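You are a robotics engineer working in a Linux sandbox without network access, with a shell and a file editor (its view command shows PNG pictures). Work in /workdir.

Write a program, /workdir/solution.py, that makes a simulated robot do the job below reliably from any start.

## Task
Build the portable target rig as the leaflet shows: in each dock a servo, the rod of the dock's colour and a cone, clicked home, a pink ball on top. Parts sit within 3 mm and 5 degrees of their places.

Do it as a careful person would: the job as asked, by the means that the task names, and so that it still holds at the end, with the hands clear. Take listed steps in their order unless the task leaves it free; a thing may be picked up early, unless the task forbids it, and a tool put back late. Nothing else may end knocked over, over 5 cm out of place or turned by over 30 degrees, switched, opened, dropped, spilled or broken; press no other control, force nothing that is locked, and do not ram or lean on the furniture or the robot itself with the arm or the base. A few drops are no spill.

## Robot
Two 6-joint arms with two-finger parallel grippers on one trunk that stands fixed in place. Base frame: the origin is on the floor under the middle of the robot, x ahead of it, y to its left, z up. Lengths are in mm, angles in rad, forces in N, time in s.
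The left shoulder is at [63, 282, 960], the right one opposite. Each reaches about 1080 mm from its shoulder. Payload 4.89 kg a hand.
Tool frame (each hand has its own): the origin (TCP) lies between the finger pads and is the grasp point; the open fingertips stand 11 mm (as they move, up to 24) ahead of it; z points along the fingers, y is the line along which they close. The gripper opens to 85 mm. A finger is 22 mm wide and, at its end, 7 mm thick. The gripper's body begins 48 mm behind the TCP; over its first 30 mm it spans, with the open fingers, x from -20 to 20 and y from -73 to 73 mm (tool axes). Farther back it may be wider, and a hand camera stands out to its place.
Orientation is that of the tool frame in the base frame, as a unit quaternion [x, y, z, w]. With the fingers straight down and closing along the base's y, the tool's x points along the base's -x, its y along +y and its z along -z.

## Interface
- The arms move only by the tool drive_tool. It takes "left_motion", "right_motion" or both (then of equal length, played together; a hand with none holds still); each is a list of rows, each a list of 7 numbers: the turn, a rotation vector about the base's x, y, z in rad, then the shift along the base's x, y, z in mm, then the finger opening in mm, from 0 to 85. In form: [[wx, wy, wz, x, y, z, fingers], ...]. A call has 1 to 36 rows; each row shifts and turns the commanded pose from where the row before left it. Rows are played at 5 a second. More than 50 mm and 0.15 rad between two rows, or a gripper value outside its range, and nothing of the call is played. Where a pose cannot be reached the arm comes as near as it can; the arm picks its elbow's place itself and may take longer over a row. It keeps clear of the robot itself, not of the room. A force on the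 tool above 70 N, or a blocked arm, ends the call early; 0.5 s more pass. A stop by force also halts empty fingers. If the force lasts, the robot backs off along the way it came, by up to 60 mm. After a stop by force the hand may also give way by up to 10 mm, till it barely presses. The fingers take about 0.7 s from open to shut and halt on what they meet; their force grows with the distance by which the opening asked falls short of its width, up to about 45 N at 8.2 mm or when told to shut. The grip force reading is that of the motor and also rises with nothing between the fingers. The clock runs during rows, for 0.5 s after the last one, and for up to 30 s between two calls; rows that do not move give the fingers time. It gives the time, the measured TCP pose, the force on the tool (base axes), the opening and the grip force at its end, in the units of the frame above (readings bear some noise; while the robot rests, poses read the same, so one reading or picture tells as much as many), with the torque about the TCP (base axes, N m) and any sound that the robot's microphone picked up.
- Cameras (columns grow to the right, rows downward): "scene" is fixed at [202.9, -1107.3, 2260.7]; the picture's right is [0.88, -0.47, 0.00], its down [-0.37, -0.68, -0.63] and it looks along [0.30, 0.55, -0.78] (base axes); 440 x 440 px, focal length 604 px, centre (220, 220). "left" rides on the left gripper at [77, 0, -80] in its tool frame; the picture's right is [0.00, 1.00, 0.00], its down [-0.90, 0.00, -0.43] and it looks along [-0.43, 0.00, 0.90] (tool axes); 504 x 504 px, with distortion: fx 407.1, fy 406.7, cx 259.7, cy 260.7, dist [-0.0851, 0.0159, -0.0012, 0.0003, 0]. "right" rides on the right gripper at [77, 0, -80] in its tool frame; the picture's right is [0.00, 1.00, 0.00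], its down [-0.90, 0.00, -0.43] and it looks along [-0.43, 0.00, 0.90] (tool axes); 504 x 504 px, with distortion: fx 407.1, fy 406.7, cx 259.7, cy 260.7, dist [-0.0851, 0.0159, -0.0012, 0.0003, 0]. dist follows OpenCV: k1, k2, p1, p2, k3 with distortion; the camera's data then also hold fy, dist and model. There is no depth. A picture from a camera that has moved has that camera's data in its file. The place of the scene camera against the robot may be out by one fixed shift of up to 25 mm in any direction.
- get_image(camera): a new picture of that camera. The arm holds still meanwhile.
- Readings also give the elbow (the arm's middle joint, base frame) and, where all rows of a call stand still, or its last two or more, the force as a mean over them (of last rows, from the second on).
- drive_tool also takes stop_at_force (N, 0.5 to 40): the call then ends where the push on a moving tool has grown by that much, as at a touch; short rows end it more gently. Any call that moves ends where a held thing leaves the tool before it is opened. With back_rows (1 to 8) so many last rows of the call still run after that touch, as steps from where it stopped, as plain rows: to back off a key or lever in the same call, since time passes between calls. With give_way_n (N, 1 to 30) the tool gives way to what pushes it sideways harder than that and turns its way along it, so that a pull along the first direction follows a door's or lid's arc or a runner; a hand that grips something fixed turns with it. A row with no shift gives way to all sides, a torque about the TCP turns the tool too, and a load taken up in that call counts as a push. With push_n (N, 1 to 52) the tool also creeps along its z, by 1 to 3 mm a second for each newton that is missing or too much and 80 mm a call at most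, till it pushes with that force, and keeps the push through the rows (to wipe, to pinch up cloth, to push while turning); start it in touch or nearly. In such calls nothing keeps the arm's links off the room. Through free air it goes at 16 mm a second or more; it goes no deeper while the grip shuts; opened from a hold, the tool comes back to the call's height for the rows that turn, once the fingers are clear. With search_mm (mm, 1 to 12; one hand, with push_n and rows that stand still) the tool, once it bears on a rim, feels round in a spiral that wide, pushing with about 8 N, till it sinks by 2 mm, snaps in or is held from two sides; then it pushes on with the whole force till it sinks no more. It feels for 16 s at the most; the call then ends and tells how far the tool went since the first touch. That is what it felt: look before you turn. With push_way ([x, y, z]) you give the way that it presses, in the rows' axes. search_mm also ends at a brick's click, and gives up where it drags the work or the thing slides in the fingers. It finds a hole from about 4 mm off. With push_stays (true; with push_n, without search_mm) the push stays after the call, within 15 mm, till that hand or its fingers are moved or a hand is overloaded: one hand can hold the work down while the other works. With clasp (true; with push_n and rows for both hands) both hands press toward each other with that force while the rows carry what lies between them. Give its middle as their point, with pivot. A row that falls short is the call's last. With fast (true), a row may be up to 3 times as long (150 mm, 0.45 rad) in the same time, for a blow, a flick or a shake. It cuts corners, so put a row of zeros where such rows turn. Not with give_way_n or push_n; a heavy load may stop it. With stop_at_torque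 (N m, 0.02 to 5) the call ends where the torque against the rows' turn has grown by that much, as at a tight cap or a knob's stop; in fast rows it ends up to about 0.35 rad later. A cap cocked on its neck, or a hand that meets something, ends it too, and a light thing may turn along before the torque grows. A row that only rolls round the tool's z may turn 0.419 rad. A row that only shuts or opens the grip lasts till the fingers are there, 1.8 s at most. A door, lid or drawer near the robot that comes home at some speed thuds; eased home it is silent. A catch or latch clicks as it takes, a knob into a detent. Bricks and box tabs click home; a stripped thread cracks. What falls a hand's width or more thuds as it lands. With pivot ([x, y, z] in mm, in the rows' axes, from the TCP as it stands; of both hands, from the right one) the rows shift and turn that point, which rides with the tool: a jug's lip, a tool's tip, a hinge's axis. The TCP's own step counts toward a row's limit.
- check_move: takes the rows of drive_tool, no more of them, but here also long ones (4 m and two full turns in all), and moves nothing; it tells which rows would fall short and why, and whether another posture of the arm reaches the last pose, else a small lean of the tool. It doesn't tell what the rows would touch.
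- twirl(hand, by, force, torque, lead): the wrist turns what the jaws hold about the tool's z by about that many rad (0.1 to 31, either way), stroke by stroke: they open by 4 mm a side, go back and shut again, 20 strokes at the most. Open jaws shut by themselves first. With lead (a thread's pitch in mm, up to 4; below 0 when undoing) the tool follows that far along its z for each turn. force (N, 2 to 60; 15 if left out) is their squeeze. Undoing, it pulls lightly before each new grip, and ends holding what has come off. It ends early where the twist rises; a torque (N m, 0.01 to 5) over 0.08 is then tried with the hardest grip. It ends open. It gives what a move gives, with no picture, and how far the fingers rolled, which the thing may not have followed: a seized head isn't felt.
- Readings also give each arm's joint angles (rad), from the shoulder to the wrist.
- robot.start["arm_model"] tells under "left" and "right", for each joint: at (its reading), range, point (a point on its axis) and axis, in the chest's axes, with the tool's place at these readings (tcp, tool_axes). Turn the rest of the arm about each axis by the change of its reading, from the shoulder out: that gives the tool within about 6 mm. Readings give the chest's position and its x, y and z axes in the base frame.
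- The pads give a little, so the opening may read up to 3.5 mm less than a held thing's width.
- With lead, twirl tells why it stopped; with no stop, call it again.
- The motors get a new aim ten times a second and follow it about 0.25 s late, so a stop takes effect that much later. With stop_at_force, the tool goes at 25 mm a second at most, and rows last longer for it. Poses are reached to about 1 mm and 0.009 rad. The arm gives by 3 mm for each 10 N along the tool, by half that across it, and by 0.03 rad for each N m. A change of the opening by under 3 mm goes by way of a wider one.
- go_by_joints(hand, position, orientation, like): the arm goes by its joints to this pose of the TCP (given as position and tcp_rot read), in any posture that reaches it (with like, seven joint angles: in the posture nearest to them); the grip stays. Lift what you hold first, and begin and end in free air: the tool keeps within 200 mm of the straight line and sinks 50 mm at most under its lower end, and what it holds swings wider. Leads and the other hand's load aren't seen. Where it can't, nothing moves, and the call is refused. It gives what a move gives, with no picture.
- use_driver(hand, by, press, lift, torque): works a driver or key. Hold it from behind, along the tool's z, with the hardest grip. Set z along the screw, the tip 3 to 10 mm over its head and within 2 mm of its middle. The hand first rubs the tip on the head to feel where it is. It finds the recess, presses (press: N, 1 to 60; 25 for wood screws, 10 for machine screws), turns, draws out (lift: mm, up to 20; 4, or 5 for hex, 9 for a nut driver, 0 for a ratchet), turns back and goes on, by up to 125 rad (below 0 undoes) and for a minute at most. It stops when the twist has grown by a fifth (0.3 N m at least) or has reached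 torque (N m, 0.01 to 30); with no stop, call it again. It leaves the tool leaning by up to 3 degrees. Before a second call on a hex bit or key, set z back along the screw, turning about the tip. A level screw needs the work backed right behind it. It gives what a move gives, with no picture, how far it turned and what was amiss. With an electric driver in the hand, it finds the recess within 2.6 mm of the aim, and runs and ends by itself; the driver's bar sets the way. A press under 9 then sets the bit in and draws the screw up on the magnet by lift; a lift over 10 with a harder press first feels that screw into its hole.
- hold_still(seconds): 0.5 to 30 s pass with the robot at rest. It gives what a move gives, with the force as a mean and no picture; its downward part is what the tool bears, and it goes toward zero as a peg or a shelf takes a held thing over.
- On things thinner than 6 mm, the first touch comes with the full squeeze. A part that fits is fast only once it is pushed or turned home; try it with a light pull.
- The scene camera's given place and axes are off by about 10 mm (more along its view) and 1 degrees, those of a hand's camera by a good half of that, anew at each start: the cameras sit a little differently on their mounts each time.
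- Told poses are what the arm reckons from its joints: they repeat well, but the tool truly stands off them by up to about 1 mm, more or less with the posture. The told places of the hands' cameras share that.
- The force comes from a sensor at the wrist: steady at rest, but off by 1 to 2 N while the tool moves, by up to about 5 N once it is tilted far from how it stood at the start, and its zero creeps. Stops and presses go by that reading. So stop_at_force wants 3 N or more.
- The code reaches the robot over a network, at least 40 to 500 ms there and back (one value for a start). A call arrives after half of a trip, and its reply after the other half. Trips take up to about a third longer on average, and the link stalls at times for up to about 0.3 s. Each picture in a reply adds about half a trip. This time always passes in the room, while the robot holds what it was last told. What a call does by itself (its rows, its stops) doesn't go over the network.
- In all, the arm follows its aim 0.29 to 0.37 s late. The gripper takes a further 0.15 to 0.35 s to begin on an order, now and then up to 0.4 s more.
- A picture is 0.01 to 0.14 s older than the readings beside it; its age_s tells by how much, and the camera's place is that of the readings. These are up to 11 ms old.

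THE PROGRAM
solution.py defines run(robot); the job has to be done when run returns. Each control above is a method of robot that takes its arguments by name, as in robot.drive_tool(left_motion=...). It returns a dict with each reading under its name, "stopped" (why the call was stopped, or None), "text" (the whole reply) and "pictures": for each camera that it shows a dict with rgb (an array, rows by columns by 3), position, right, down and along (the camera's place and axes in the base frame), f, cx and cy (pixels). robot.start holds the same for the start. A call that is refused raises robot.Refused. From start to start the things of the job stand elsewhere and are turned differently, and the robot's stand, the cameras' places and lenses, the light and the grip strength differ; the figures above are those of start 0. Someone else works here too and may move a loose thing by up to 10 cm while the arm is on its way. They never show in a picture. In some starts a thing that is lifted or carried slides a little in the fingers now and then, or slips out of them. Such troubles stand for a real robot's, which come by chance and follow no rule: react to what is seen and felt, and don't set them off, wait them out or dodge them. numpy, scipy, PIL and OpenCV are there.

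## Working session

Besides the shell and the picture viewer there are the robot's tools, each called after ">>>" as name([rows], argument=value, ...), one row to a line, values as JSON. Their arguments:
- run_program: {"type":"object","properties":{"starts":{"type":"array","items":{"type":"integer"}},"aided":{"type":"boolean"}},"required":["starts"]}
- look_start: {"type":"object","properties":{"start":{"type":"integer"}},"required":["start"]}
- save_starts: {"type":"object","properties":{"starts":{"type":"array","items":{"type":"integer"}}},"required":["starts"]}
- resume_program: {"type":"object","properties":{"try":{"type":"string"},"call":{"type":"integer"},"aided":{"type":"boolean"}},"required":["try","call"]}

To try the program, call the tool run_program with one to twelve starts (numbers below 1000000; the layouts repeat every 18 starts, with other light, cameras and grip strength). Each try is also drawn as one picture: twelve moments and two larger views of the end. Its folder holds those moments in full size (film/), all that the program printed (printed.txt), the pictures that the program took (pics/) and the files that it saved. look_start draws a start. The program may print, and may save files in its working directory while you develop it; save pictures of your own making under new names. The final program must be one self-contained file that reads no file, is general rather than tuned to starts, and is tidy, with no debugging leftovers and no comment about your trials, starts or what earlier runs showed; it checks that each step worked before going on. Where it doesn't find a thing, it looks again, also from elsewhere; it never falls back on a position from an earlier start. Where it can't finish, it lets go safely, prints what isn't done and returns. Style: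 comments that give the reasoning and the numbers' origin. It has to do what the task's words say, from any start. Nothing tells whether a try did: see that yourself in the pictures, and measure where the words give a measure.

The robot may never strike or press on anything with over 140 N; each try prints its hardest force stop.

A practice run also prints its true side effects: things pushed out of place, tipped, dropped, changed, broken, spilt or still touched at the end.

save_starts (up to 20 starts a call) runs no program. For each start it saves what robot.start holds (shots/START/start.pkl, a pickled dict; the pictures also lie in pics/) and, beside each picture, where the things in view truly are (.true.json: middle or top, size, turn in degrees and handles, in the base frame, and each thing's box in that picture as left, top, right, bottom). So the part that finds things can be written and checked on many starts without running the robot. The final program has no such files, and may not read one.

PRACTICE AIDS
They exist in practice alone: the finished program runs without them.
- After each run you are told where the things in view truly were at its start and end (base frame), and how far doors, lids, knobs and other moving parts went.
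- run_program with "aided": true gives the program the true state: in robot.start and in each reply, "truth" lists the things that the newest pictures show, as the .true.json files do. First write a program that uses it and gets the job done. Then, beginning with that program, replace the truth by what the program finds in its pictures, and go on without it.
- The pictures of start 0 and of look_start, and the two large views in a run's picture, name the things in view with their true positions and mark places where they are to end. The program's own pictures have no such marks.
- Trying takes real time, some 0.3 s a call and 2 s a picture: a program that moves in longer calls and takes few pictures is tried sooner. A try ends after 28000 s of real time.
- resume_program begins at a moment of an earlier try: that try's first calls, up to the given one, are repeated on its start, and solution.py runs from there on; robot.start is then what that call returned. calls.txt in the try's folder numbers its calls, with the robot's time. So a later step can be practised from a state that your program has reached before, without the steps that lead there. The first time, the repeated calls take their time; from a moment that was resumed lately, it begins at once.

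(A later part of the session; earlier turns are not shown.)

```bash
cd /workdir && cat src/40_arm.py src/45_grips.py
```

```text
# ---------------------------------------------------------------------------
# Arm kinematics and keeping clear
# ---------------------------------------------------------------------------
HANDS = {"left": 1, "right": -1}


def cross(a, b):
    return np.stack([a[..., i] * b[..., j] - a[..., j] * b[..., i] for i, j in ((1, 2), (2, 0), (0, 1))], -1)


def dot(a, b):
    return (a * b).sum(-1)


class Arm:
    """Closed-form model of one arm, elbow up, with its lengths taken from robot.start["arm_model"].

    Angles: heading of the arm's plane, shoulder (from upright), elbow (from straight),
    wrist pitch (from level), wrist lean (out of the plane), roll of the tool."""

    # The joints' ranges less a margin; the elbow keeps 6 mm of reach in hand, and the lean
    # stays well away from 90 degrees, where the wrist is singular.
    LOW = np.array([-1.7, -0.9, 0.24, -1.3, -1.2, -2.95])
    HIGH = np.array([1.7, 1.5, 2.5, 1.6, 1.2, 2.95])

    def __init__(self, hand, start):
        model = start["arm_model"][hand]
        base, _, _, elbow, wrist, lean, roll = np.array(model["point"], float)
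        across, pitch_axis = np.array(model["axis"][1]), np.array(model["axis"][5])
        # Out of the other arm's way and of its pictures, before the table's edge.
        self.parked = pose((470, 450 * HANDS[hand], 1100), FINGERS_DOWN)
        self.mishaps = []
        self.base = base + start["chest position"]
        self.upper, self.fore = (norm(np.cross(v, across)) for v in (elbow - base, wrist - elbow))
        self.offset = (lean - base) @ across
        self.knuckle = abs((roll - lean) @ pitch_axis)
        self.tool = norm(np.array(model["tcp"]) - lean - pitch_axis * ((roll - lean) @ pitch_axis))

    def solve(self, Ts):
        """Angles for a stack of tool poses, and which of the poses can be reached."""
        z, x = Ts[:, :3, 2], Ts[:, :3, 0]
        to = Ts[:, :3, 3] - self.tool * z - self.base
        plane = np.arctan2(to[:, 1], to[:, 0]) - np.arcsin(np.clip(self.offset / norm(to[:, :2], axis=1), -1, 1))
        ahead, across = self.axes(plane)
        knuckle = unit(cross(z, across))
        wrist = to - self.knuckle * knuckle
        out, up = dot(wrist, ahead), wrist[:, 2]
        elbow = np.arccos(np.clip((out ** 2 + up ** 2 - self.upper ** 2 - self.fore ** 2)
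                                  / (2 * self.upper * self.fore), -1, 1))
        shoulder = np.arctan2(out, up) - np.arctan2(self.fore * np.sin(elbow), self.upper + self.fore * np.cos(elbow))
        q = np.c_[plane, shoulder, elbow, np.arctan2(knuckle[:, 2], dot(knuckle, ahead)),
                  np.arcsin(np.clip(dot(z, across), -1, 1)), np.arctan2(dot(cross(-knuckle, x), z), dot(-knuckle, x))]
        return q, ((q > self.LOW) & (q < self.HIGH)).all(1) & (q[:, 1:4].sum(1) < 4.6)

    def strain(self, q):
        """A cost that grows toward the joints' limits, where there is no room left for corrections."""
        spare = np.minimum(q - self.LOW, self.HIGH - q)
        return 3 * (np.maximum(1 - spare / 0.3, 0) ** 2).sum(1) + 0.2 * q[:, 5] ** 2 + 0.7 * q[:, 4] ** 2

    def bad_luck(self, Ts):
        """A cost for tool poses like those in which a grip has failed before; three failures rule a pose out."""
        failures = np.zeros(len(Ts))
        for T in self.mishaps:
            alike = (Ts[:, :3, :3] * T[:3, :3]).sum((1, 2)) > 1 + 2 * np.cos(0.45)
            failures += alike & (norm(Ts[:, :3, 3] - T[:3, 3], axis=1) < 25)
        return np.where(failures < 3, 4 * failures, np.inf)

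    @staticmethod
    def axes(plane):
        c, s = np.cos(plane), np.sin(plane)
        return np.c_[c, s, 0 * c], np.c_[-s, c, 0 * c]

    def place(self, q):
        """Tool poses for a stack of angles, and spheres round the arm's links."""
        ahead, across = self.axes(q[:, 0])
        cos, sin = np.cos(q)[:, :, None], np.sin(q)[:, :, None]
        bend = (q[:, 1] + q[:, 2])[:, None]
        elbow = self.base + self.upper * (sin[:, 1] * ahead + cos[:, 1] * EZ)
        wrist = elbow + self.fore * (np.sin(bend) * ahead + np.cos(bend) * EZ)
        knuckle = cos[:, 3] * ahead + sin[:, 3] * EZ
        z = -cos[:, 4] * cross(knuckle, across) + sin[:, 4] * across
        x = -cos[:, 5] * knuckle - sin[:, 5] * cross(z, knuckle)
        inner = wrist + self.offset * across
        head = inner + self.knuckle * knuckle
        Ts = np.tile(np.eye(4), (len(q), 1, 1))
        Ts[:, :3] = np.stack([x, cross(z, x), z, head + self.tool * z], -1)
        # The forearm takes up 61 mm round its axis, to a little past the wrist, and the wrist's housings 40 mm.
        # The spheres have about 6 mm to spare.
        links = [(elbow, elbow + self.offset * across, 66, 3), (elbow, wrist + 0.03 * (wrist - elbow), 68, 11),
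                 (wrist, inner, 46, 5), (inner - 20 * knuckle, head, 47, 5), (head - 20 * z, head + 70 * z, 47, 4)]
        centres = np.concatenate([np.linspace(a, b, n, axis=1) for a, b, _, n in links], 1)
        return Ts, centres, np.concatenate([np.full(n, r) for _, _, r, n in links])

    def spheres(self, q, carried):
        """Centres and radii of the arm's spheres and of those that its tool carries."""
        Ts, centres, radii = self.place(q)
        moved = carried[:, :3] @ Ts[:, :3, :3].transpose(0, 2, 1) + Ts[:, None, :3, 3]
        return np.concatenate([moved, centres], 1), np.r_[carried[:, 3], radii]


class Room:
    """What there is to bump into: the ground and some parts."""

    FAR = 30.0  # clearances are not told apart beyond this

    def __init__(self, ground, parts):
        self.ground, self.parts = ground, list(parts)
        self.boxes = [(part.shape, inverse(part.T), *part.bounds) for part in parts]

    def clearance(self, centres, radii):
        """The least free distance for each row of spheres."""
        least = (self.ground.distance(centres) - radii).min(1, initial=self.FAR)
        flat, flat_radii = centres.reshape(-1, 3), np.tile(radii, len(centres))
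        if not self.parts:
            return least
        low_enough = np.flatnonzero(flat[:, 2] - flat_radii < max(high[2] for *_, high in self.boxes) + self.FAR)
        for shape, to_part, low, high in self.boxes:
            near = low_enough
            for axis in (1, 0, 2):
                value, slack = flat[near, axis], flat_radii[near] + self.FAR
                near = near[(value > low[axis] - slack) & (value < high[axis] + slack)]
            if len(near):
                distance = part_distance(shape, apply(to_part, flat[near])) - flat_radii[near]
                np.minimum.at(least, near // len(radii), distance)
        return least


def line_poses(A, B, step, turn_step=0.1):
    """Poses on the straight way from A (left out) to B."""
    spin, shift = rotvec(B[:3, :3] @ A[:3, :3].T), B[:3, 3] - A[:3, 3]
    count = int(max(1, np.ceil(norm(shift) / step), np.ceil(norm(spin) / turn_step)))
    return np.array([pose(A[:3, 3] + s * shift, turn(s * spin) @ A[:3, :3]) for s in np.arange(1, count + 1) / count])


def joint_line(arm, a, b, step):
    """Angles from a (left out) to b, so dense that no part of the hand moves by more than about step."""
    Ts = arm.place(np.linspace(a, b, 9))[0]
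    travel = norm(np.diff(Ts[:, :3, 3], axis=0), axis=1).max() * 8 + 120 * np.abs(b - a)[3:].sum()
    return np.linspace(a, b, int(np.ceil(travel / step)) + 2)[1:]


class Passage:
    """The search for a free way between two tool poses.

    Ways are lines in joint space, which cannot leave the arm's range. They keep a margin, except that
    close to an end they may be as tight as that end is."""

    def __init__(self, arm, room, carried, start, goal):
        self.arm, self.room, self.carried = arm, room, carried
        self.ends = arm.solve(np.array([start, goal]))[0]
        self.end_room = self.clearance(self.ends) - 1.5

    def clearance(self, q):
        return self.room.clearance(*self.arm.spheres(q, self.carried))

    def advance(self, a, b, margin):
        """How far the line from a to b is free: b itself if all of it is."""
        q = joint_line(self.arm, a, b, min(0.85 * margin, 12))
        # A joint moves the hand by some 700 mm a radian. From 25 mm off an end, the room must widen by 1 in 10.
        away = np.abs(q[:, None] - self.ends).max(2) * 700
        needed = np.minimum(self.end_room + 0.1 * np.maximum(away - 25, 0), margin).min(1)
        blocked = np.flatnonzero(self.clearance(q) < needed)
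        return b if not len(blocked) else q[blocked[0] - 2] if blocked[0] > 1 else a

    def plain(self, margin):
        """The corners of a way that is direct or leads over raised and drawn-back copies of its ends, or None."""
        copies = []
        for T in self.arm.place(self.ends)[0]:
            inward = unit((self.arm.base - T[:3, 3]) * (1, 1, 0))
            copies += [shifted(T, up * EZ + back * inward)
                       for up in (0, 40, 90, 150, 220, 300) for back in (0, 50, 120, 220)]
            copies += [shifted(T, up * EZ - back * T[:3, 2]) for up in (0, 40) for back in (50, 110)]
        q, usable = self.arm.solve(np.array(copies))
        nodes = np.vstack([self.ends, q[usable & (self.clearance(q) >= margin)]])
        at = self.arm.place(nodes)[0][:, :3, 3]
        cost = norm(at[:, None] - at, axis=2) + 100 * norm(nodes[:, None] - nodes, axis=2) + 40
        nodes, checked = list(nodes), set()
        # Lazy search: take the cheapest way, check its legs, drop one that is blocked, and again.
        for _ in range(120):
            before = dijkstra(cost, indices=0, return_predecessors=True)[1]
            way = [1]
            while before[way[-1]] >= 0:
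                way.append(before[way[-1]])
            if len(way) == 1:
                break
            for a, b in zip(way[1:], way):
                if (a, b) not in checked and self.advance(nodes[a], nodes[b], margin) is not nodes[b]:
                    cost[a, b] = cost[b, a] = 0
                    break
                checked.add((a, b))
            else:
                return [nodes[k] for k in way[-2::-1]]
        return None

    def winding(self, margin):
        """The corners of a way out of a pocket, or None: two random trees grow from the ends until they meet."""
        random, spread = np.random.default_rng(0), np.array([0.1, 0.15, 0.3, 0.25, 0.25, 0.4])
        trees = [[[end]] for end in self.ends]

        def nearest(tree, q):
            return tree[norm(([branch[-1] for branch in tree] - q) / spread, axis=1).argmin()]

        for k in range(500):
            tree, other = trees[k % 2], trees[1 - k % 2]
            aim = np.clip(tree[random.integers(len(tree))][-1] + spread * random.normal(size=6), Arm.LOW, Arm.HIGH)
            branch = nearest(tree, aim)
            tip = self.advance(branch[-1], aim, margin)
            if tip is not branch[-1]:
                tree.append(branch + [tip])
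                mate = nearest(other, tip)
                if self.advance(mate[-1], tip, margin) is tip:
                    return self.straightened((tree[-1] + mate[::-1])[::-1 if k % 2 else 1], margin)
        return None

    def straightened(self, way, margin):
        corners, at = [], 0
        while at < len(way) - 1:
            farthest_first = range(len(way) - 1, at + 1, -1)
            at = next((k for k in farthest_first if self.advance(way[at], way[k], margin) is way[k]), at + 1)
            corners.append(way[at])
        return corners

    def any(self):
        """A wide margin is best: a part may have slid down in the fingers, or been moved by someone."""
        return self.plain(28.0) or self.plain(14.0) or self.winding(14.0) or self.winding(8.0)


def aimed(target, distance, azimuth, pitch, roll=0.0):
    """The tool pose whose camera looks at target from that far, pitch degrees off straight down."""
    along = turn(rad(azimuth) * EZ) @ turn(-rad(pitch) * EY) @ -EZ
    R = turn(rad(azimuth) * EZ) @ swing(FINGERS_DOWN @ CAMERA_IN_TOOL[:3, 2], turn(-rad(pitch) * EY) @ -EZ)
    R = turn(rad(roll) * along) @ R @ FINGERS_DOWN
    return pose(np.asarray(target, float) - distance * along - R @ CAMERA_IN_TOOL[:3, 3], R)


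# ---------------------------------------------------------------------------
# Choosing grips
# ---------------------------------------------------------------------------
# T is the tool's pose in the part's frame; width is the part's between the pads, opening the fingers' as they come.
Grip = namedtuple("Grip", "T width opening cost")
# The hand comes and leaves along its own axis over this distance, from which its camera sees the whole part.
BACK_OFF = 70.0
# How far a part must rise to be well clear of a hole, a dock or a socket.
LIFT = {"servo": 30.0, "rod": 42.0, "cone": 36.0, "ball": 40.0}


def shut_gap(shape, grip):
    return BALL_SQUEEZED if shape == "ball" else grip.width


def backed(tools, mm):
    return tools @ pose(-mm * EZ)


def raised(tools, mm):
    return pose(mm * EZ) @ tools


def pinches(shape, fallen):
    """Height on the part's axis, width, how far the fingertips reach past that point, azimuths, tilts and cost.

    A servo is pinched on its case, its bracket or its socket, a cone on its rim or its foot, a rod on its sleeve or
    its shaft. The narrower and the shallower a pinch is, the more it costs."""
    usual = (-56, -48, -40, -30, -15, 0, 12, 24, 32, 40, 48, 56, 64)
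    across = (-135, -120, -105, -90, -75, -60, -45, 36, 45, 52, 60, 75, 90, 105, 120, 135)
    if shape == "servo":
        ways = [(36, 26.8, 12, [0], usual, 0), (45, 47.8, 14, [90], usual, 0),
                (78, 15.5, 8, range(0, 180, 15), (-48, -32, 24, 32, 40, 48, 56), 4)]
        more = [(36, 26.8, 12, [0], usual + across, 1), (14, 26.8, 10, [0], across, 2),
                (45, 47.8, 9, [90], usual + across, 1), (45, 47.8, 3, [90], across, 1.5),
                (13, 34.7, 6, [90], across, 2), (76, 15.5, 6, (0, 90), across, 4)]
    elif shape == "cone":
        ways = [(53.7, 2 * CONE_R, 15, [0], usual, 0)]
        more = [(53.7, 2 * CONE_R, 8, [0], usual + across + (-160, 160), 1),
                *((8, 15.5, depth, [0], across + (-160, 160, 180), 2) for depth in (0, 5))]
    elif shape == "ball":
        ways, more = [(0, 2 * BALL_R, 12, [0], [0], 0)], [(0, 2 * BALL_R, 6, [0], [0], 1)]
    else:
        top = ROD_LENGTH[shape]
        ways = [(43, 13, 12, [0], usual, 0), (max(top - 60, 72), 8, 12, [0], usual, 0.7),
                (top - 22, 8, 12, [0], usual, 1.5)]
        # On a rod that lies, the pads' lower corners must stay 1.5 mm above its underside. With the tool tilted only
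        # those corners grip, about 19 mm times the tilt's cosine short of where the tool's axis meets the rod.
        places = [(42, 13, 0), (9, 8, 3)] + [(height, 8, 1.5) for height in np.linspace(top - 9, 78, top // 35)]
        more = [(height - 19 * cos, width, (width / 2 - 1.5 - 11 * abs(cos)) / np.sqrt(1 - cos ** 2), [0], [tilt], cost)
                for height, width, cost in places for tilt, cos in zip(across, np.cos(rad(across)))]
    return more if fallen else ways


@cache
def grips(shape, fallen=False):
    """The ways to hold a part, with the tool tilted against the part's axis; there are more for one that has fallen.

    Best is a tilt of about 25 degrees with the camera beneath: it then sees the part and its seat from the side."""
    found = []
    for height, width, depth, azimuths, tilts, cost in pinches(shape, fallen):
        for azimuth, tilt in itertools.product(azimuths, tilts):
            R = turn(rad(azimuth) * EZ) @ turn(-rad(tilt) * EY) @ FINGERS_DOWN
            # The fingers come with 8 mm to spare on each side, or 4.5 mm where a fallen part leaves little room.
            grip = Grip(pose(height * EZ - (fingertip(width) - depth) * R[:, 2], R),
                        width, width + (9 if fallen else 16),
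                        cost + min(((abs(tilt) - 25) / 30) ** 2, 2.5) + (tilt < 0))
            spheres = hand_spheres(grip.opening)
            on_the_way = apply(grip.T, spheres[:, :3] - np.arange(0, BACK_OFF, 10)[:, None, None] * EZ)
            if (part_distance(shape, on_the_way) - spheres[:, 3]).min() > 2:
                found.append(grip)
    return found


@cache
def symmetries(shape):
    """Turns of a part that leave it as it is, and what each costs: a ball is best taken from above."""
    about_z = [turn(a * EZ) for a in np.arange(0, 2 * np.pi, np.pi if shape == "servo" else np.pi / 12)]
    tilts = (-75, -60, -45, -30, -15, 0, 12, 24, 32, 40, 48, 56) if shape == "ball" else (0,)
    cants = (0, -18, 18) if shape == "ball" else (0,)
    turns = [(pose(R=R @ turn(-rad(tilt) * EY) @ turn(rad(cant) * EX)),
              ((abs(tilt) - 15) / 30) ** 2 + (tilt < 0) + abs(cant) / 6)
             for R in about_z for tilt in tilts for cant in cants]
    return np.array([T for T, _ in turns]), np.array([cost for _, cost in turns])


def carried_spheres(shape, grip):
    part = BEADS[shape]
    return np.vstack([hand_spheres(shut_gap(shape, grip)), np.c_[apply(inverse(grip.T), part[:, :3]), part[:, 3]]])


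def lift_for(part, room):
    """How far to raise a part straight up: less than usual where something overhangs it."""
    heights, spheres = np.linspace(8, LIFT[part.kind], 8), BEADS[part.shape]
    centres = apply(part.T, spheres[:, :3]) + heights[:, None, None] * EZ
    return heights[(np.minimum(room.clearance(centres, spheres[:, 3]), 3) + heights / 30).argmax()]


def rate(arm, room, shape, grip, T):
    """What it costs to use a grip on a part at T (inf if it cannot be done), and T turned by the best symmetry.

    Taking and putting are the same way, run in opposite directions: the open hand goes along its own axis,
    and the shut hand straight up or down."""
    turns, cost = symmetries(shape)
    poses, lift = T @ turns, LIFT[kind_of(shape)]
    tools, wide, shut = poses @ grip.T, hand_spheres(grip.opening), hand_spheres(shut_gap(shape, grip))
    stops = [(tools, wide), (backed(tools, BACK_OFF), wide), (raised(tools, lift), shut),
             (tools, shut), (raised(tools, lift / 2), shut), *((backed(tools, mm), wide) for mm in (15, 32, 50))]
    left, least, strain = np.arange(len(tools)), np.full(len(tools), room.FAR), np.zeros(len(tools))
    for at, spheres in stops:
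        q, reachable = arm.solve(at[left])
        left, q = left[reachable], q[reachable]
        if len(left):
            least[left] = np.minimum(least[left], room.clearance(*arm.spheres(q, spheres)))
            strain[left] = np.maximum(strain[left], arm.strain(q))
            left = left[least[left] > 0.8]
        if not len(left):
            return np.inf, T
    # Room counts up to 15 mm; having only 6 mm is as bad as a grip that has failed once.
    total = cost[left] + strain[left] + arm.bad_luck(tools[left]) + 24 / np.minimum(least[left], 15)
    return total.min(), poses[left[total.argmin()]]


def strokes(arm, room, part, way, lengths):
    """For each length the best stroke of the shut fingertips that pushes a part that far: start, end and cost."""
    spheres, turns = hand_spheres(0), Rotation.random(1500, random_state=0).as_matrix()
    turns = turns[turns[:, 2, 2] < -0.35]
    # First the fingers' lowest point is put just under the part's middle; then they are drawn back until clear of it.
    tips = spheres[spheres[:, 2] > -15]
    at = tips[:, :3] @ turns.transpose(0, 2, 1)
    lowest = (at[..., 2] - tips[:, 3]).min(1)
    origins = part.middle - turns[:, :, 2] * fingertip(0) * (1, 1, 0) - (lowest[:, None] + 3) * EZ
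    for _ in range(30):
        touching = (part_distance(part.shape, apply(inverse(part.T), at + origins[:, None])) - tips[:, 3]).min(1) < 3
        origins[touching] -= 4 * way
    tools = np.array([pose(origin, R) for origin, R in zip(origins, turns)])

    def room_at(tools, room):
        q, reachable = arm.solve(tools)
        least = np.full(len(tools), -1.0)
        least[reachable] = room.clearance(*arm.spheres(q[reachable], spheres))
        return least

    least, with_part = np.full(len(tools), room.FAR), Room(room.ground, room.parts + [part])
    for mm in (0, BACK_OFF, 15, 32, 50):
        least = np.minimum(least, room_at(backed(tools, mm), with_part))
        tools, least = tools[least > 0.8], least[least > 0.8]
    starts, ends, costs = [], [], np.full(len(lengths), np.inf)
    for k, length in enumerate(lengths):
        pushed = pose((length + 5) * way) @ tools
        least = np.minimum(least, room_at(pushed, room))
        if not (least > 0.8).any():
            break
        cost = np.where(least > 0.8, 6 / np.clip(least, 0.8, 15) + arm.bad_luck(tools), np.inf)
        starts.append(tools[cost.argmin()])
        ends.append(pushed[cost.argmin()])
        costs[k] = cost.min()
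    return starts, ends, costs
```

```bash
cd /workdir && for s in 47 49; do echo == $s; grep -n -B4 -A5 "PRINT the ball" runs/022_start$s/log.txt | cut -c1-200; done; for s in 44 45 47 49 50 51; do echo == $s; grep -A4 "move .* ball" runs/022_start$s/log.txt | grep "shut\|held" | cut -c1-100 | awk '{printf "%s | ", $0} END {print ""}' | sed 's/  */ /g' | cut -c1-600; done
```

```text
== 47
165- 723.3 take #90  0.85 [0.0 0.0 0.0 -0.3 0.2 0.2]
166- 731.4 shut 43.10 58.00
167- 733.7   ! right [652.2 -379.8 804.3] stopped in row 8 (right hand): the held thing left the tool; the commanded pose is now the measured one {} None
168- 733.7 held #91  0.15 [0.0 0.0 0.0 -2.0 0.1 -29.1] 44.10
169: 736.4 PRINT the ball has slipped from the fingers; looking again
170- 754.3 found ball [651.1 -380.5 768.2] 0.00
171- 754.3 stock 20
172- 754.3 move right ball(651,-380,768 l0)->blue cost 11.5 tilt 0 w58
173- 761.5 take #97  0.84 [0.0 0.0 0.0 0.0 0.2 0.1]
174- 769.0   ! right [651.1 -380.7 776.3] stopped in row 2 (right hand): the held thing left the tool; the commanded pose is now the measured one {} None
== 49
193- 775.3 take #103  0.89 [0.0 0.0 0.0 -0.1 -0.3 0.1]
194- 781.4 shut 42.80 58.00
195- 783.0   ! right [783.2 -557.9 797.8] stopped in row 5 (right hand): the held thing left the tool; the commanded pose is now the measured one {} None
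196- 783.0 held #104  0.32 [0.0 -0.0 0.0 -1.3 -0.0 -21.3] 44.00
197: 788.2 PRINT the ball has slid in the fingers; looking again
198- 802.7 found ball [782.9 -558.2 773.8] 0.00
199- 802.7 stock 20
200- 802.7 move right ball(782,-558,773 l0)->white cost 9.5 tilt 0 w58
201- 807.8 take #110  0.87 [0.0 0.0 0.0 0.4 -0.2 0.1]
202- 815.3 shut 44.00 58.00
== 44
 154.1 ! left [1006.9 48.0 776.5] stopped in row 2 (left hand): the held thing left the tool; the | 156.2 shut 44.50 58.00 | 158.8 held #27 0.45 [0.0 -0.0 -0.0 0.7 0.3 -5.4] 44.50 | 673.5 shut 43.20 58.00 | 676.1 held #91 0.35 [-0.0 0.0 -0.0 -0.5 0.3 -7.2] 43.20 | 682.4 held #92 0.53 [-0.0 0.0 0.0 0.1 0.2 0.0] 43.20 | 703.8 shut 44.20 58.00 | 706.5 held #95 0.24 [0.0 0.0 0.0 -0.4 0.2 -0.4] 44.20 | 712.6 held #96 0.31 [-0.0 -0.0 0.0 1.0 0.2 -3.5] 44.20 | 740.5 ! right [848.9 -448.5 777.0] stopped in row 2 (right hand): the held thing left the tool; t | 742.5 ! right [848.9 -448.7 777.1] stopped
== 45
 162.8 shut 44.30 58.00 | 165.3 held #31 0.67 [-0.0 -0.0 -0.0 -0.5 0.1 -2.1] 44.30 | 170.9 held #32 0.66 [-0.0 0.0 -0.0 -0.5 0.1 -2.1] 44.30 | 662.5 shut 44.80 58.00 | 665.1 held #95 0.49 [-0.0 -0.0 0.0 -1.1 0.1 -1.0] 44.80 | 670.9 held #96 0.58 [-0.0 -0.0 0.0 -0.8 0.1 -1.6] 44.80 | 692.6 shut 44.80 58.00 | 695.2 held #99 0.58 [0.0 -0.0 -0.0 -0.3 0.1 -2.3] 44.80 | 701.8 held #100 0.59 [-0.0 0.0 0.0 -0.3 0.1 -2.2] 44.80 | 728.6 shut 44.80 58.00 | 731.3 held #103 0.50 [0.0 -0.0 0.0 0.2 0.1 -1.3] 44.80 | 739.6 held #104 0.55 [-0.0 -0.0 -0.0 0.3 0.1 -1.3] 44.80 | 761.8 shut 44.30 58.00 | 764.4 hel
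== 47
 689.9 ! right [695.9 -557.5 776.1] stopped in row 2 (right hand): the held thing left the tool; t | 691.7 ! right [696.0 -557.5 776.5] stopped in row 1 (right hand): the held thing left the tool; t | 693.4 ! right [695.8 -557.5 776.3] stopped in row 1 (right hand): the held thing left the tool; t | 731.4 shut 43.10 58.00 | 733.7 ! right [652.2 -379.8 804.3] stopped in row 8 (right hand): the held thing left the tool; t | 733.7 held #91 0.15 [0.0 0.0 0.0 -2.0 0.1 -29.1] 44.10 | 769.0 ! right [651.1 -380.7 776.3] stopped in row 2 (right hand): the held thing left the tool; t | 771.3 shut 44.50 
== 49
 641.8 ! left [638.5 -237.3 776.4] stopped in row 2 (left hand): the held thing left the tool; the | 643.4 shut 43.70 58.00 | 645.9 held #88 0.50 [-0.0 0.0 0.0 0.8 0.2 -5.8] 43.70 | 678.8 shut 42.00 58.00 | 681.3 held #92 0.47 [0.0 0.0 0.0 1.8 0.0 -5.2] 42.00 | 689.7 held #93 0.48 [-0.0 -0.0 0.0 0.0 0.0 0.1] 42.00 | 712.2 ! right [996.2 -293.6 775.4] stopped in row 2 (right hand): the held thing left the tool; t | 715.8 shut 44.00 58.00 | 718.3 held #96 0.63 [-0.0 0.0 -0.0 0.6 0.1 -3.9] 44.00 | 748.8 shut 43.10 58.00 | 751.4 held #100 0.37 [-0.0 -0.0 0.0 -3.0 0.0 -9.5] 42.00 | 761.8 held #101 
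== 50
 140.9 shut 44.00 58.00 | 143.4 held #27 0.53 [0.0 0.0 -0.0 0.6 0.3 -2.5] 44.00 | 149.6 held #28 0.34 [-0.0 -0.0 -0.0 0.2 0.2 -0.1] 44.00 | 626.6 shut 44.90 58.00 | 629.1 held #91 0.27 [0.0 0.0 0.0 -0.5 0.1 -0.2] 44.90 | 635.0 held #92 0.48 [0.0 0.0 0.0 0.6 0.3 -3.2] 44.90 | 656.8 shut 44.40 58.00 | 659.2 held #95 0.57 [-0.0 0.0 -0.0 0.4 0.3 -2.7] 44.40 | 665.4 held #96 0.56 [-0.0 0.0 0.0 0.0 0.1 -0.0] 44.40 | 685.1 shut 44.40 58.00 | 687.6 held #99 0.45 [0.0 -0.0 -0.0 -0.5 0.3 -2.6] 44.40 | 692.1 held #100 0.64 [0.0 0.0 0.0 0.0 0.1 -0.0] 44.40 | 717.5 shut 44.40 58.00 | 719.9 held #103 0.49 [
== 51
1076.5 ! left [668.9 42.5 776.0] stopped in row 1 (left hand): the held thing left the tool; the c | 1078.9 shut 44.10 58.00 | 1081.4 held #189 0.42 [0.0 -0.0 0.0 0.9 0.1 -5.4] 44.10 | 1113.4 ! right [956.5 -452.0 775.6] stopped in row 2 (right hand): the held thing left the tool; t | 1117.7 ! right [956.5 -452.0 775.6] stopped in row 1 (right hand): the held thing left the tool; t | 1120.1 shut 44.10 58.00 | 1152.2 ! right [860.7 -481.9 776.3] stopped in row 1 (right hand): the held thing left the tool; t | 1154.7 shut 44.10 58.00 | 1157.2 held #197 0.64 [0.0 0.0 -0.0 -0.4 0.1 -5.2] 44.10 | 1
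```

```bash
cd /workdir && cat src/10_geometry.py src/20_models.py
```

```text
"""Build the portable target rig: in each of the five docks a servo, the rod of the dock's colour, a cone and a ball.

The hand cameras look over the table and are calibrated on the rig's plate. Models of the parts are fitted to the
pictures, and all else is mapped as ground to keep clear of. Then one move at a time is planned, in the leaflet's
order, for whichever hand has the most room. Close looks check each part before it is gripped, in the fingers, over
its seat and after it is let go; servos, rods and cones are pressed until they click. When a part has been moved or
has slipped, the robot looks for it and plans anew from what it sees.
"""
import itertools
from collections import namedtuple
from functools import cache, cached_property, reduce

import cv2
import numpy as np
from scipy.sparse.csgraph import dijkstra
from scipy.spatial import ConvexHull
from scipy.spatial.transform import Rotation

# ---------------------------------------------------------------------------
# Poses: 4 x 4 matrices, lengths in mm
# ---------------------------------------------------------------------------
EX, EY, EZ = np.eye(3)
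rad, norm = np.radians, np.linalg.norm


def unit(v):
    return v / np.maximum(norm(v, axis=-1, keepdims=True), 1e-12)


def turn(rotvec):
    return Rotation.from_rotvec(rotvec).as_matrix()


def rotvec(R):
    return Rotation.from_matrix(R).as_rotvec()


def pose(p=(0, 0, 0), R=None):
    T = np.eye(4)
    T[:3, 3] = p
    if R is not None:
        T[:3, :3] = R
    return T


def upright(p, yaw=0.0):
    return pose(p, turn(yaw * EZ))


def inverse(T):
    return pose(-T[:3, :3].T @ T[:3, 3], T[:3, :3].T)


def apply(T, points):
    return np.asarray(points, float) @ T[:3, :3].T + T[:3, 3]


def shifted(T, by):
    return pose(T[:3, 3] + by, T[:3, :3])


def twisted(T, twist):
    """T turned by twist[:3] about its own origin and shifted by twist[3:], both in its own axes."""
    return T @ pose(twist[3:], turn(twist[:3]))


def twist_between(A, B):
    D = inverse(A) @ B
    return np.r_[rotvec(D[:3, :3]), D[:3, 3]]


def angle_between(a, b):
    return np.arctan2(norm(np.cross(a, b)), a @ b)


def swing(a, b):
    """The shortest turn that takes direction a to direction b."""
    return turn(unit(np.cross(a, b)) * angle_between(a, b))


def heading(v):
    return np.arctan2(v[1], v[0])


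# ---------------------------------------------------------------------------
# Shapes: every thing is a list of convex solids, each with a look
# ---------------------------------------------------------------------------
# Colours as the hand cameras show them, as multiples of the grey table top.
LOOKS = {
    "table": (1.0, 1.0, 1.0), "black": (0.17, 0.17, 0.17), "finger": (0.27, 0.27, 0.27),
    "plate": (0.52, 0.53, 0.56), "wall": (0.88, 0.88, 0.88), "white": (1.2, 1.2, 1.2),
    "wood": (1.18, 0.94, 0.64), "pink": (1.25, 0.47, 1.05), "red": (1.1, 0.28, 0.26),
    "blue": (0.24, 0.5, 1.05), "yellow": (1.35, 1.15, 0.22), "green": (0.26, 0.75, 0.32),
    "bracket": (1.1, 1.1, 1.12),
}


class Polytope:
    """The convex hull of some points, with its face planes and its edges."""

    def __init__(self, points, look):
        hull = ConvexHull(points)
        self.look, self.corners = look, hull.points[hull.vertices]
        self.middle = (self.corners.min(0) + self.corners.max(0)) / 2
        self.inside = self.corners.mean(0)
        self.radius = norm(self.corners - self.middle, axis=1).max()
        self.planes = hull.equations[np.unique(hull.equations.round(4) + 0.0, axis=0, return_index=True)[1]]
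        edges = [(*np.delete(simplex, k), f, g)
                 for f, simplex in enumerate(hull.simplices) for k, g in enumerate(hull.neighbors[f])
                 if f < g and hull.equations[f, :3] @ hull.equations[g, :3] < 0.99999]
        a, b, f, g = np.array(edges).T
        self.edge_from, self.edge_to = hull.points[a], hull.points[b]
        self.edge_faces = hull.equations[f], hull.equations[g]

    def rim(self, eye):
        """Start and end points of the edges that outline the solid for an eye."""
        facing = [face[:, :3] @ eye + face[:, 3] > 0 for face in self.edge_faces]
        on_rim = facing[0] != facing[1]
        return self.edge_from[on_rim], self.edge_to[on_rim]

    def hit(self, eye, rays):
        """How far each ray goes until it enters the solid (inf where it misses)."""
        outside = self.planes[:, :3] @ eye + self.planes[:, 3]
        rate = rays @ self.planes[:, :3].T
        t = -outside / np.where(np.abs(rate) < 1e-12, 1e-12, rate)
        enter = np.where(rate < 0, t, -np.inf).max(1)
        leave = np.where(rate >= 0, t, np.inf).min(1)
        return np.where((enter < leave) & (enter > 0), enter, np.inf)


class Sphere:
    """A ball about the origin, to be used like a Polytope."""

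    def __init__(self, radius, look):
        self.look, self.radius = look, radius
        self.middle = self.inside = np.zeros(3)
        self.corners = radius * np.array(list(itertools.product((-1, 1), repeat=3)))

    def rim(self, eye):
        d = max(norm(eye), self.radius + 1)
        a = np.linspace(0, 2 * np.pi, 73)
        circle = np.c_[np.cos(a), np.sin(a), 0 * a] @ swing(EZ, unit(eye + 1e-6)).T
        points = eye * (self.radius / d) ** 2 + circle * self.radius * np.sqrt(1 - (self.radius / d) ** 2)
        return points[:-1], points[1:]

    def hit(self, eye, rays):
        along = -rays @ eye
        square = along ** 2 - eye @ eye + self.radius ** 2
        return np.where((square > 0) & (along > 0), along - np.sqrt(np.abs(square)), np.inf)


def box(xs, ys, zs, look):
    return Polytope(list(itertools.product(xs, ys, zs)), look)


def lathe(profile, look, sides=32):
    """A round solid about z from (radius, height) pairs; the polygon has the circle's mean radius."""
    a = (np.arange(sides) + 0.5) * 2 * np.pi / sides
    grow = 3 / (1 + 2 * np.cos(np.pi / sides))
    return Polytope([(r * grow * np.cos(t), r * grow * np.sin(t), z) for r, z in profile for t in a], look)


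def both(v):
    return -v, v


Body = namedtuple("Body", "solids T")


# ---------------------------------------------------------------------------
# The kit. Sizes were measured in close pictures; each part's origin is the
# middle of its foot (a ball's: its centre), with z along its axis.
# ---------------------------------------------------------------------------
TABLE_Z = 740.0
PLATE_HALF, PLATE_H = (94.3, 199.4), 10.0
DOCK_AT = {"red": (-35, 150), "blue": (45, 75), "yellow": (-35, 0), "green": (45, -75), "white": (-35, -150)}
DOCK_FLOOR, DOCK_RIM, LABEL_BEFORE_DOCK = 13.0, 20.3, 34.0
ROD_LENGTH = {"red": 90, "blue": 170, "yellow": 110, "green": 150, "white": 130}
SERVO_H, SOCKET_FLOOR = 83.5, 64.0
CONE_H, CONE_R, CONE_BORE = 57.6, 24.4, 17.0
BALL_R, BALL_IN_CONE = 29.0, 78.0
# The balls are foam. Told to close to 43 mm, the fingers hold one with about 3 N; a harder squeeze may pop it out.
BALL_OPENING, BALL_SQUEEZED = 43.0, 44.0
TRAY_H, RACK_H = 12.0, 22.0


def plate_solids():
    """The dark plate, and for each dock a coloured label and a pale box with a white rim."""
    solids = [box(both(PLATE_HALF[0]), both(PLATE_HALF[1]), (0, PLATE_H), "plate")]
    rim = (DOCK_RIM - 0.1, DOCK_RIM)
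    for colour, (x, y) in DOCK_AT.items():
        label = [(x - LABEL_BEFORE_DOCK + sx * u, y + sy * v, z) for sx in (-1, 1) for sy in (-1, 1)
                 for u, v in ((9.9, 16.1), (8.9, 18.5), (6.6, 19.5)) for z in (PLATE_H, PLATE_H + 0.1)]
        solids += [Polytope(label, colour), box((x - 16.8, x + 16.8), (y - 20.8, y + 20.8), (PLATE_H, rim[0]), "wall")]
        for s in (-1, 1):
            solids += [box((x + s * 14, x + s * 16.8), (y - 20.8, y + 20.8), rim, "white"),
                       box((x - 14, x + 14), (y + s * 18, y + s * 20.8), rim, "white")]
    return solids


def servo_solids():
    """A black case and socket, and a pale bracket that hangs on a black hub."""
    half, full = np.linspace(0, np.pi, 9), np.arange(16) * np.pi / 8
    arm = [(-10.4, 60.6), (10.4, 60.6)] + [(10.4 * np.cos(a), 38.2 - 10.4 * np.sin(a)) for a in half]
    return [box(both(17.35), both(13.4), (0, 49.6), "black"),
            lathe([(7.75, 63.4), (7.75, SERVO_H - 0.5), (7.25, SERVO_H)], "black", 24),
            box(both(23.9), both(10.4), (60.6, 63.4), "bracket"),
            Polytope([(x, 9.8 * np.cos(a), 38.2 + 9.8 * np.sin(a)) for x in both(21.1) for a in full], "black"),
            *(Polytope([(s * x, y, z) for x in (21.1, 23.9) for y, z in arm], "bracket") for s in (-1, 1))]


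def rod_solids(colour):
    """An 8 mm rod with a 13 mm coloured sleeve near its foot."""
    top = ROD_LENGTH[colour]
    return [lathe([(3.2, 0), (4, 0.8), (4, 26.5)], "black", 16),
            lathe([(6, 26.5), (6.5, 27), (6.5, 55.9), (6, 56.4)], colour, 16),
            lathe([(4, 56.4), (4, top - 0.8), (3.2, top)], "black", 16)]


def squeezed_ball_solids():
    """Between the pads a ball is flattened along the tool's y."""
    round_ball = lathe([(BALL_R * np.sin(a), BALL_R * np.cos(a)) for a in np.linspace(0.1, np.pi - 0.1, 15)], "pink")
    return [Polytope(round_ball.corners[:, [0, 2, 1]] * (1, BALL_SQUEEZED / 2 / BALL_R, 1), "pink")]


PLATE = plate_solids()
SOLIDS = {
    "servo": servo_solids(),
    "cone": [lathe([(7.75, 0), (7.75, 17.5)], "black", 24),
             lathe([(7.75, 17.5), (CONE_R, 49.8), (CONE_R, CONE_H)], "black")],
    "ball": [Sphere(BALL_R - 0.2, "pink")],
    "squeezed ball": squeezed_ball_solids(),
    **{colour: rod_solids(colour) for colour in ROD_LENGTH},
}

# Simpler hulls for keeping clear: a block is (half x, half y), a round is (lower radius, upper radius).
Hull = namedtuple("Hull", "form a b low high")
HULLS = {
    "servo": [Hull("block", 17.5, 13.5, 0, 50), Hull("block", 24, 10.5, 28, 63.5), Hull("round", 8, 8, 63, SERVO_H)],
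    "cone": [Hull("round", 8, 8, 0, 17.5), Hull("round", 8, CONE_R, 17.5, 50),
             Hull("round", CONE_R, CONE_R, 50, CONE_H)],
    "ball": [Hull("ball", BALL_R, BALL_R, -BALL_R, BALL_R)],
    **{colour: [Hull("round", 4, 4, 0, top), Hull("round", 6.5, 6.5, 26.5, 56.5)]
       for colour, top in ROD_LENGTH.items()},
}


def hull_distance(hull, p):
    if hull.form == "ball":
        return norm(p, axis=-1) - hull.a
    height = np.maximum(hull.low - p[..., 2], p[..., 2] - hull.high)
    if hull.form == "block":
        gaps = np.stack([np.abs(p[..., 0]) - hull.a, np.abs(p[..., 1]) - hull.b, height], -1)
    else:
        slope = (hull.b - hull.a) / (hull.high - hull.low)
        radius = hull.a + slope * (np.clip(p[..., 2], hull.low, hull.high) - hull.low)
        gaps = np.stack([(np.hypot(p[..., 0], p[..., 1]) - radius) / np.hypot(1, slope), height], -1)
    return norm(np.maximum(gaps, 0), axis=-1) + np.minimum(gaps.max(-1), 0)


def part_distance(shape, points):
    return np.min([hull_distance(hull, points) for hull in HULLS[shape]], 0)


def beads(a, b, radius, spacing):
    """Spheres (x, y, z, radius) in a row from a to b."""
    points = np.linspace(a, b, int(np.ceil(norm(np.subtract(b, a)) / spacing)) + 1)
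    return np.c_[points, np.full(len(points), radius)]


# A carried part, as spheres that fill it.
BEADS = {
    "servo": np.vstack([beads((-8, 0, 12), (8, 0, 12), 18, 20), beads((-13, 0, 36), (13, 0, 36), 16, 15),
                        beads((-15, 0, 55), (15, 0, 55), 14, 15), [(0, 0, 75, 11)]]),
    "cone": np.array([(0, 0, 7, 10), (0, 0, 22, 13), (0, 0, 36, 19)]
                     + [(14 * np.cos(a), 14 * np.sin(a), 50, 12) for a in np.arange(6) * np.pi / 3]),
    "ball": np.array([(0, 0, 0, BALL_R)]),
    **{colour: beads((0, 0, 4), (0, 0, top - 4), 7, 10) for colour, top in ROD_LENGTH.items()},
}


def kind_of(shape):
    return "rod" if shape in ROD_LENGTH else shape.split()[-1]


class Part:
    """shape is 'servo', 'cone', 'ball' or a rod's colour; dock is where it is fitted, if it is."""

    def __init__(self, shape, T, dock=None):
        self.shape, self.T, self.dock = shape, T, dock
        self.kind = kind_of(shape)
        self.name = f"{shape} rod" if self.kind == "rod" else self.kind

    @property
    def body(self):
        return Body(SOLIDS[self.shape], self.T)

    @property
    def middle(self):
        return apply(self.T, middle_of(self.shape))

    @property
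    def corners(self):
        return apply(self.T, np.vstack([solid.corners for solid in SOLIDS[self.shape]]))

    @property
    def bounds(self):
        if self.kind == "ball":
            return self.middle - BALL_R, self.middle + BALL_R
        return self.corners.min(0), self.corners.max(0)

    @property
    def lean(self):
        return 0.0 if self.kind == "ball" else angle_between(self.T[:3, 2], EZ)


def gap_between(a, b):
    spheres = BEADS[a.shape]
    return (part_distance(b.shape, apply(inverse(b.T) @ a.T, spheres[:, :3])) - spheres[:, 3]).min()


# From the bottom of a tower up, which is also the leaflet's order.
KINDS = ["servo", "rod", "cone", "ball"]
# How a part lies on level ground: a servo on its face or on its bracket, a cone on its foot and its rim.
LYING = {"servo": [turn(rad(90) * EX), turn(rad(80) * EY)], "rod": [turn(rad(-90) * EY)],
         "cone": [turn(rad(-71.5) * EY)], "ball": []}


def seated(kind, dock, plate):
    """The part of this kind as it sits in a dock's tower. Each reaches down to the floor of its socket."""
    rod_top = DOCK_FLOOR + SOCKET_FLOOR + ROD_LENGTH[dock]
    height = {"servo": DOCK_FLOOR, "rod": DOCK_FLOOR + SOCKET_FLOOR, "cone": rod_top - CONE_BORE,
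              "ball": rod_top - CONE_BORE + BALL_IN_CONE}[kind]
    return Part(dock if kind == "rod" else kind, plate @ upright((*DOCK_AT[dock], height), np.pi / 2), dock)


def middle_of(shape):
    return EZ * {"servo": SERVO_H, "cone": CONE_H, **ROD_LENGTH}.get(shape, 0) / 2


# ---------------------------------------------------------------------------
# The hand
# ---------------------------------------------------------------------------
FULL_GAP = 85.0
FINGERS_DOWN = np.diag([-1.0, 1.0, -1.0])
# As the robot's description has it, to the digits that the pictures' data give.
CAMERA_IN_TOOL = pose((76.7, 0, -79.7), turn(-np.arcsin(0.4307) * EY) @ turn(np.pi / 2 * EZ))


def fingertip(gap):
    """How far the tips stand ahead of the TCP: they swing on 57.5 mm links, from 11 mm (open) to 24 mm (shut)."""
    return np.sqrt(57.5 ** 2 - (gap / 2 - 5.6) ** 2) - 33


# One finger as the camera sees it, from the inner edge of its tip: pad, pad carrier and linkage.
FINGER = [box(both(11.3), (0, 7), (-38, 0), "finger"), box(both(8), (6, 15), (-40, -4), "finger"),
          Polytope([(x, y, z) for x in both(20) for y, z in ((1, -40), (8, -35), (33, -42), (48, -85), (-3, -85))],
                   "finger")]


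def finger_bodies(gap):
    return [(FINGER, upright((0, side * gap / 2, fingertip(gap)), yaw)) for side, yaw in ((1, 0), (-1, np.pi))]


def hand_spheres(gap):
    """The gripper with its camera as spheres in the tool frame."""
    y, tip = gap / 2, fingertip(gap)
    elbow = (0, 58 + 5 * gap / FULL_GAP, -72 - 14 * gap / FULL_GAP)
    finger = np.vstack(
        [beads((x, y + 3.5, tip - 3.5), (x, y + 3.5, tip - 34), 4.2, 8) for x in (-7.5, 0, 7.5)]
        + [[(x, y + v, tip - 0.7, 0.7) for x in both(10) for v in (0.7, 6.3)],
           beads((0, y + 8, tip - 12), (0, y + 9, tip - 36), 8, 9)]
        + [beads((x, y + 9, tip - 46), (x, 14, -82), 9, 12) for x in both(12)]
        + [beads((x, y + 22, tip - 50), np.add(elbow, (x, 0, 0)), 11, 12) for x in both(6)])
    trunk = np.vstack([beads((x, -16, -60), (x, 16, -60), 12, 11) for x in (-9, 0, 9)]
                      + [beads((0, -42, -88), (0, 42, -88), 24, 21), beads((0, 0, -118), (0, 0, -150), 43, 32),
                         beads((-36, 0, -88), (-36, 0, -102), 26, 14),
                         beads((38, 0, -120), (70, 0, -104), 9, 10), [(82, 0, -94, 22)]])
    return np.vstack([finger, finger * (1, -1, 1, 1), trunk])
```

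```bash
cd /workdir && cat build.py && python3 build.py && grep -n "note\|DEBUG" solution.py | head; python3 -m pyflakes solution.py 2>/dev/null | head; wc -l solution.py; cp solution.py final_v1.py
```

```text
import glob,re,sys
def source(files=None): return ''.join(open(f).read() for f in files or sorted(glob.glob('/workdir/src/*.py')))
if __name__=='__main__':
    s=source()
    if len(sys.argv)==1:
        s=s.replace('def note(*words):\n    pass\n\n\n','')
        s=''.join(l for l in s.splitlines(True) if not l.lstrip().startswith('note(') and not l.rstrip().endswith('# DEBUG'))
        assert 'note(' not in s
        for i,l in enumerate(s.splitlines()):
            if len(l)>120: print('long',i+1,l.strip()[:60])
    s+=''.join('\n\n'+open(f).read() for f in sys.argv[1:])
    compile(s,'solution.py','exec'); open('/workdir/solution.py','w').write(s); print(len(s.splitlines()),'lines')
2279 lines
2279 solution.py
```

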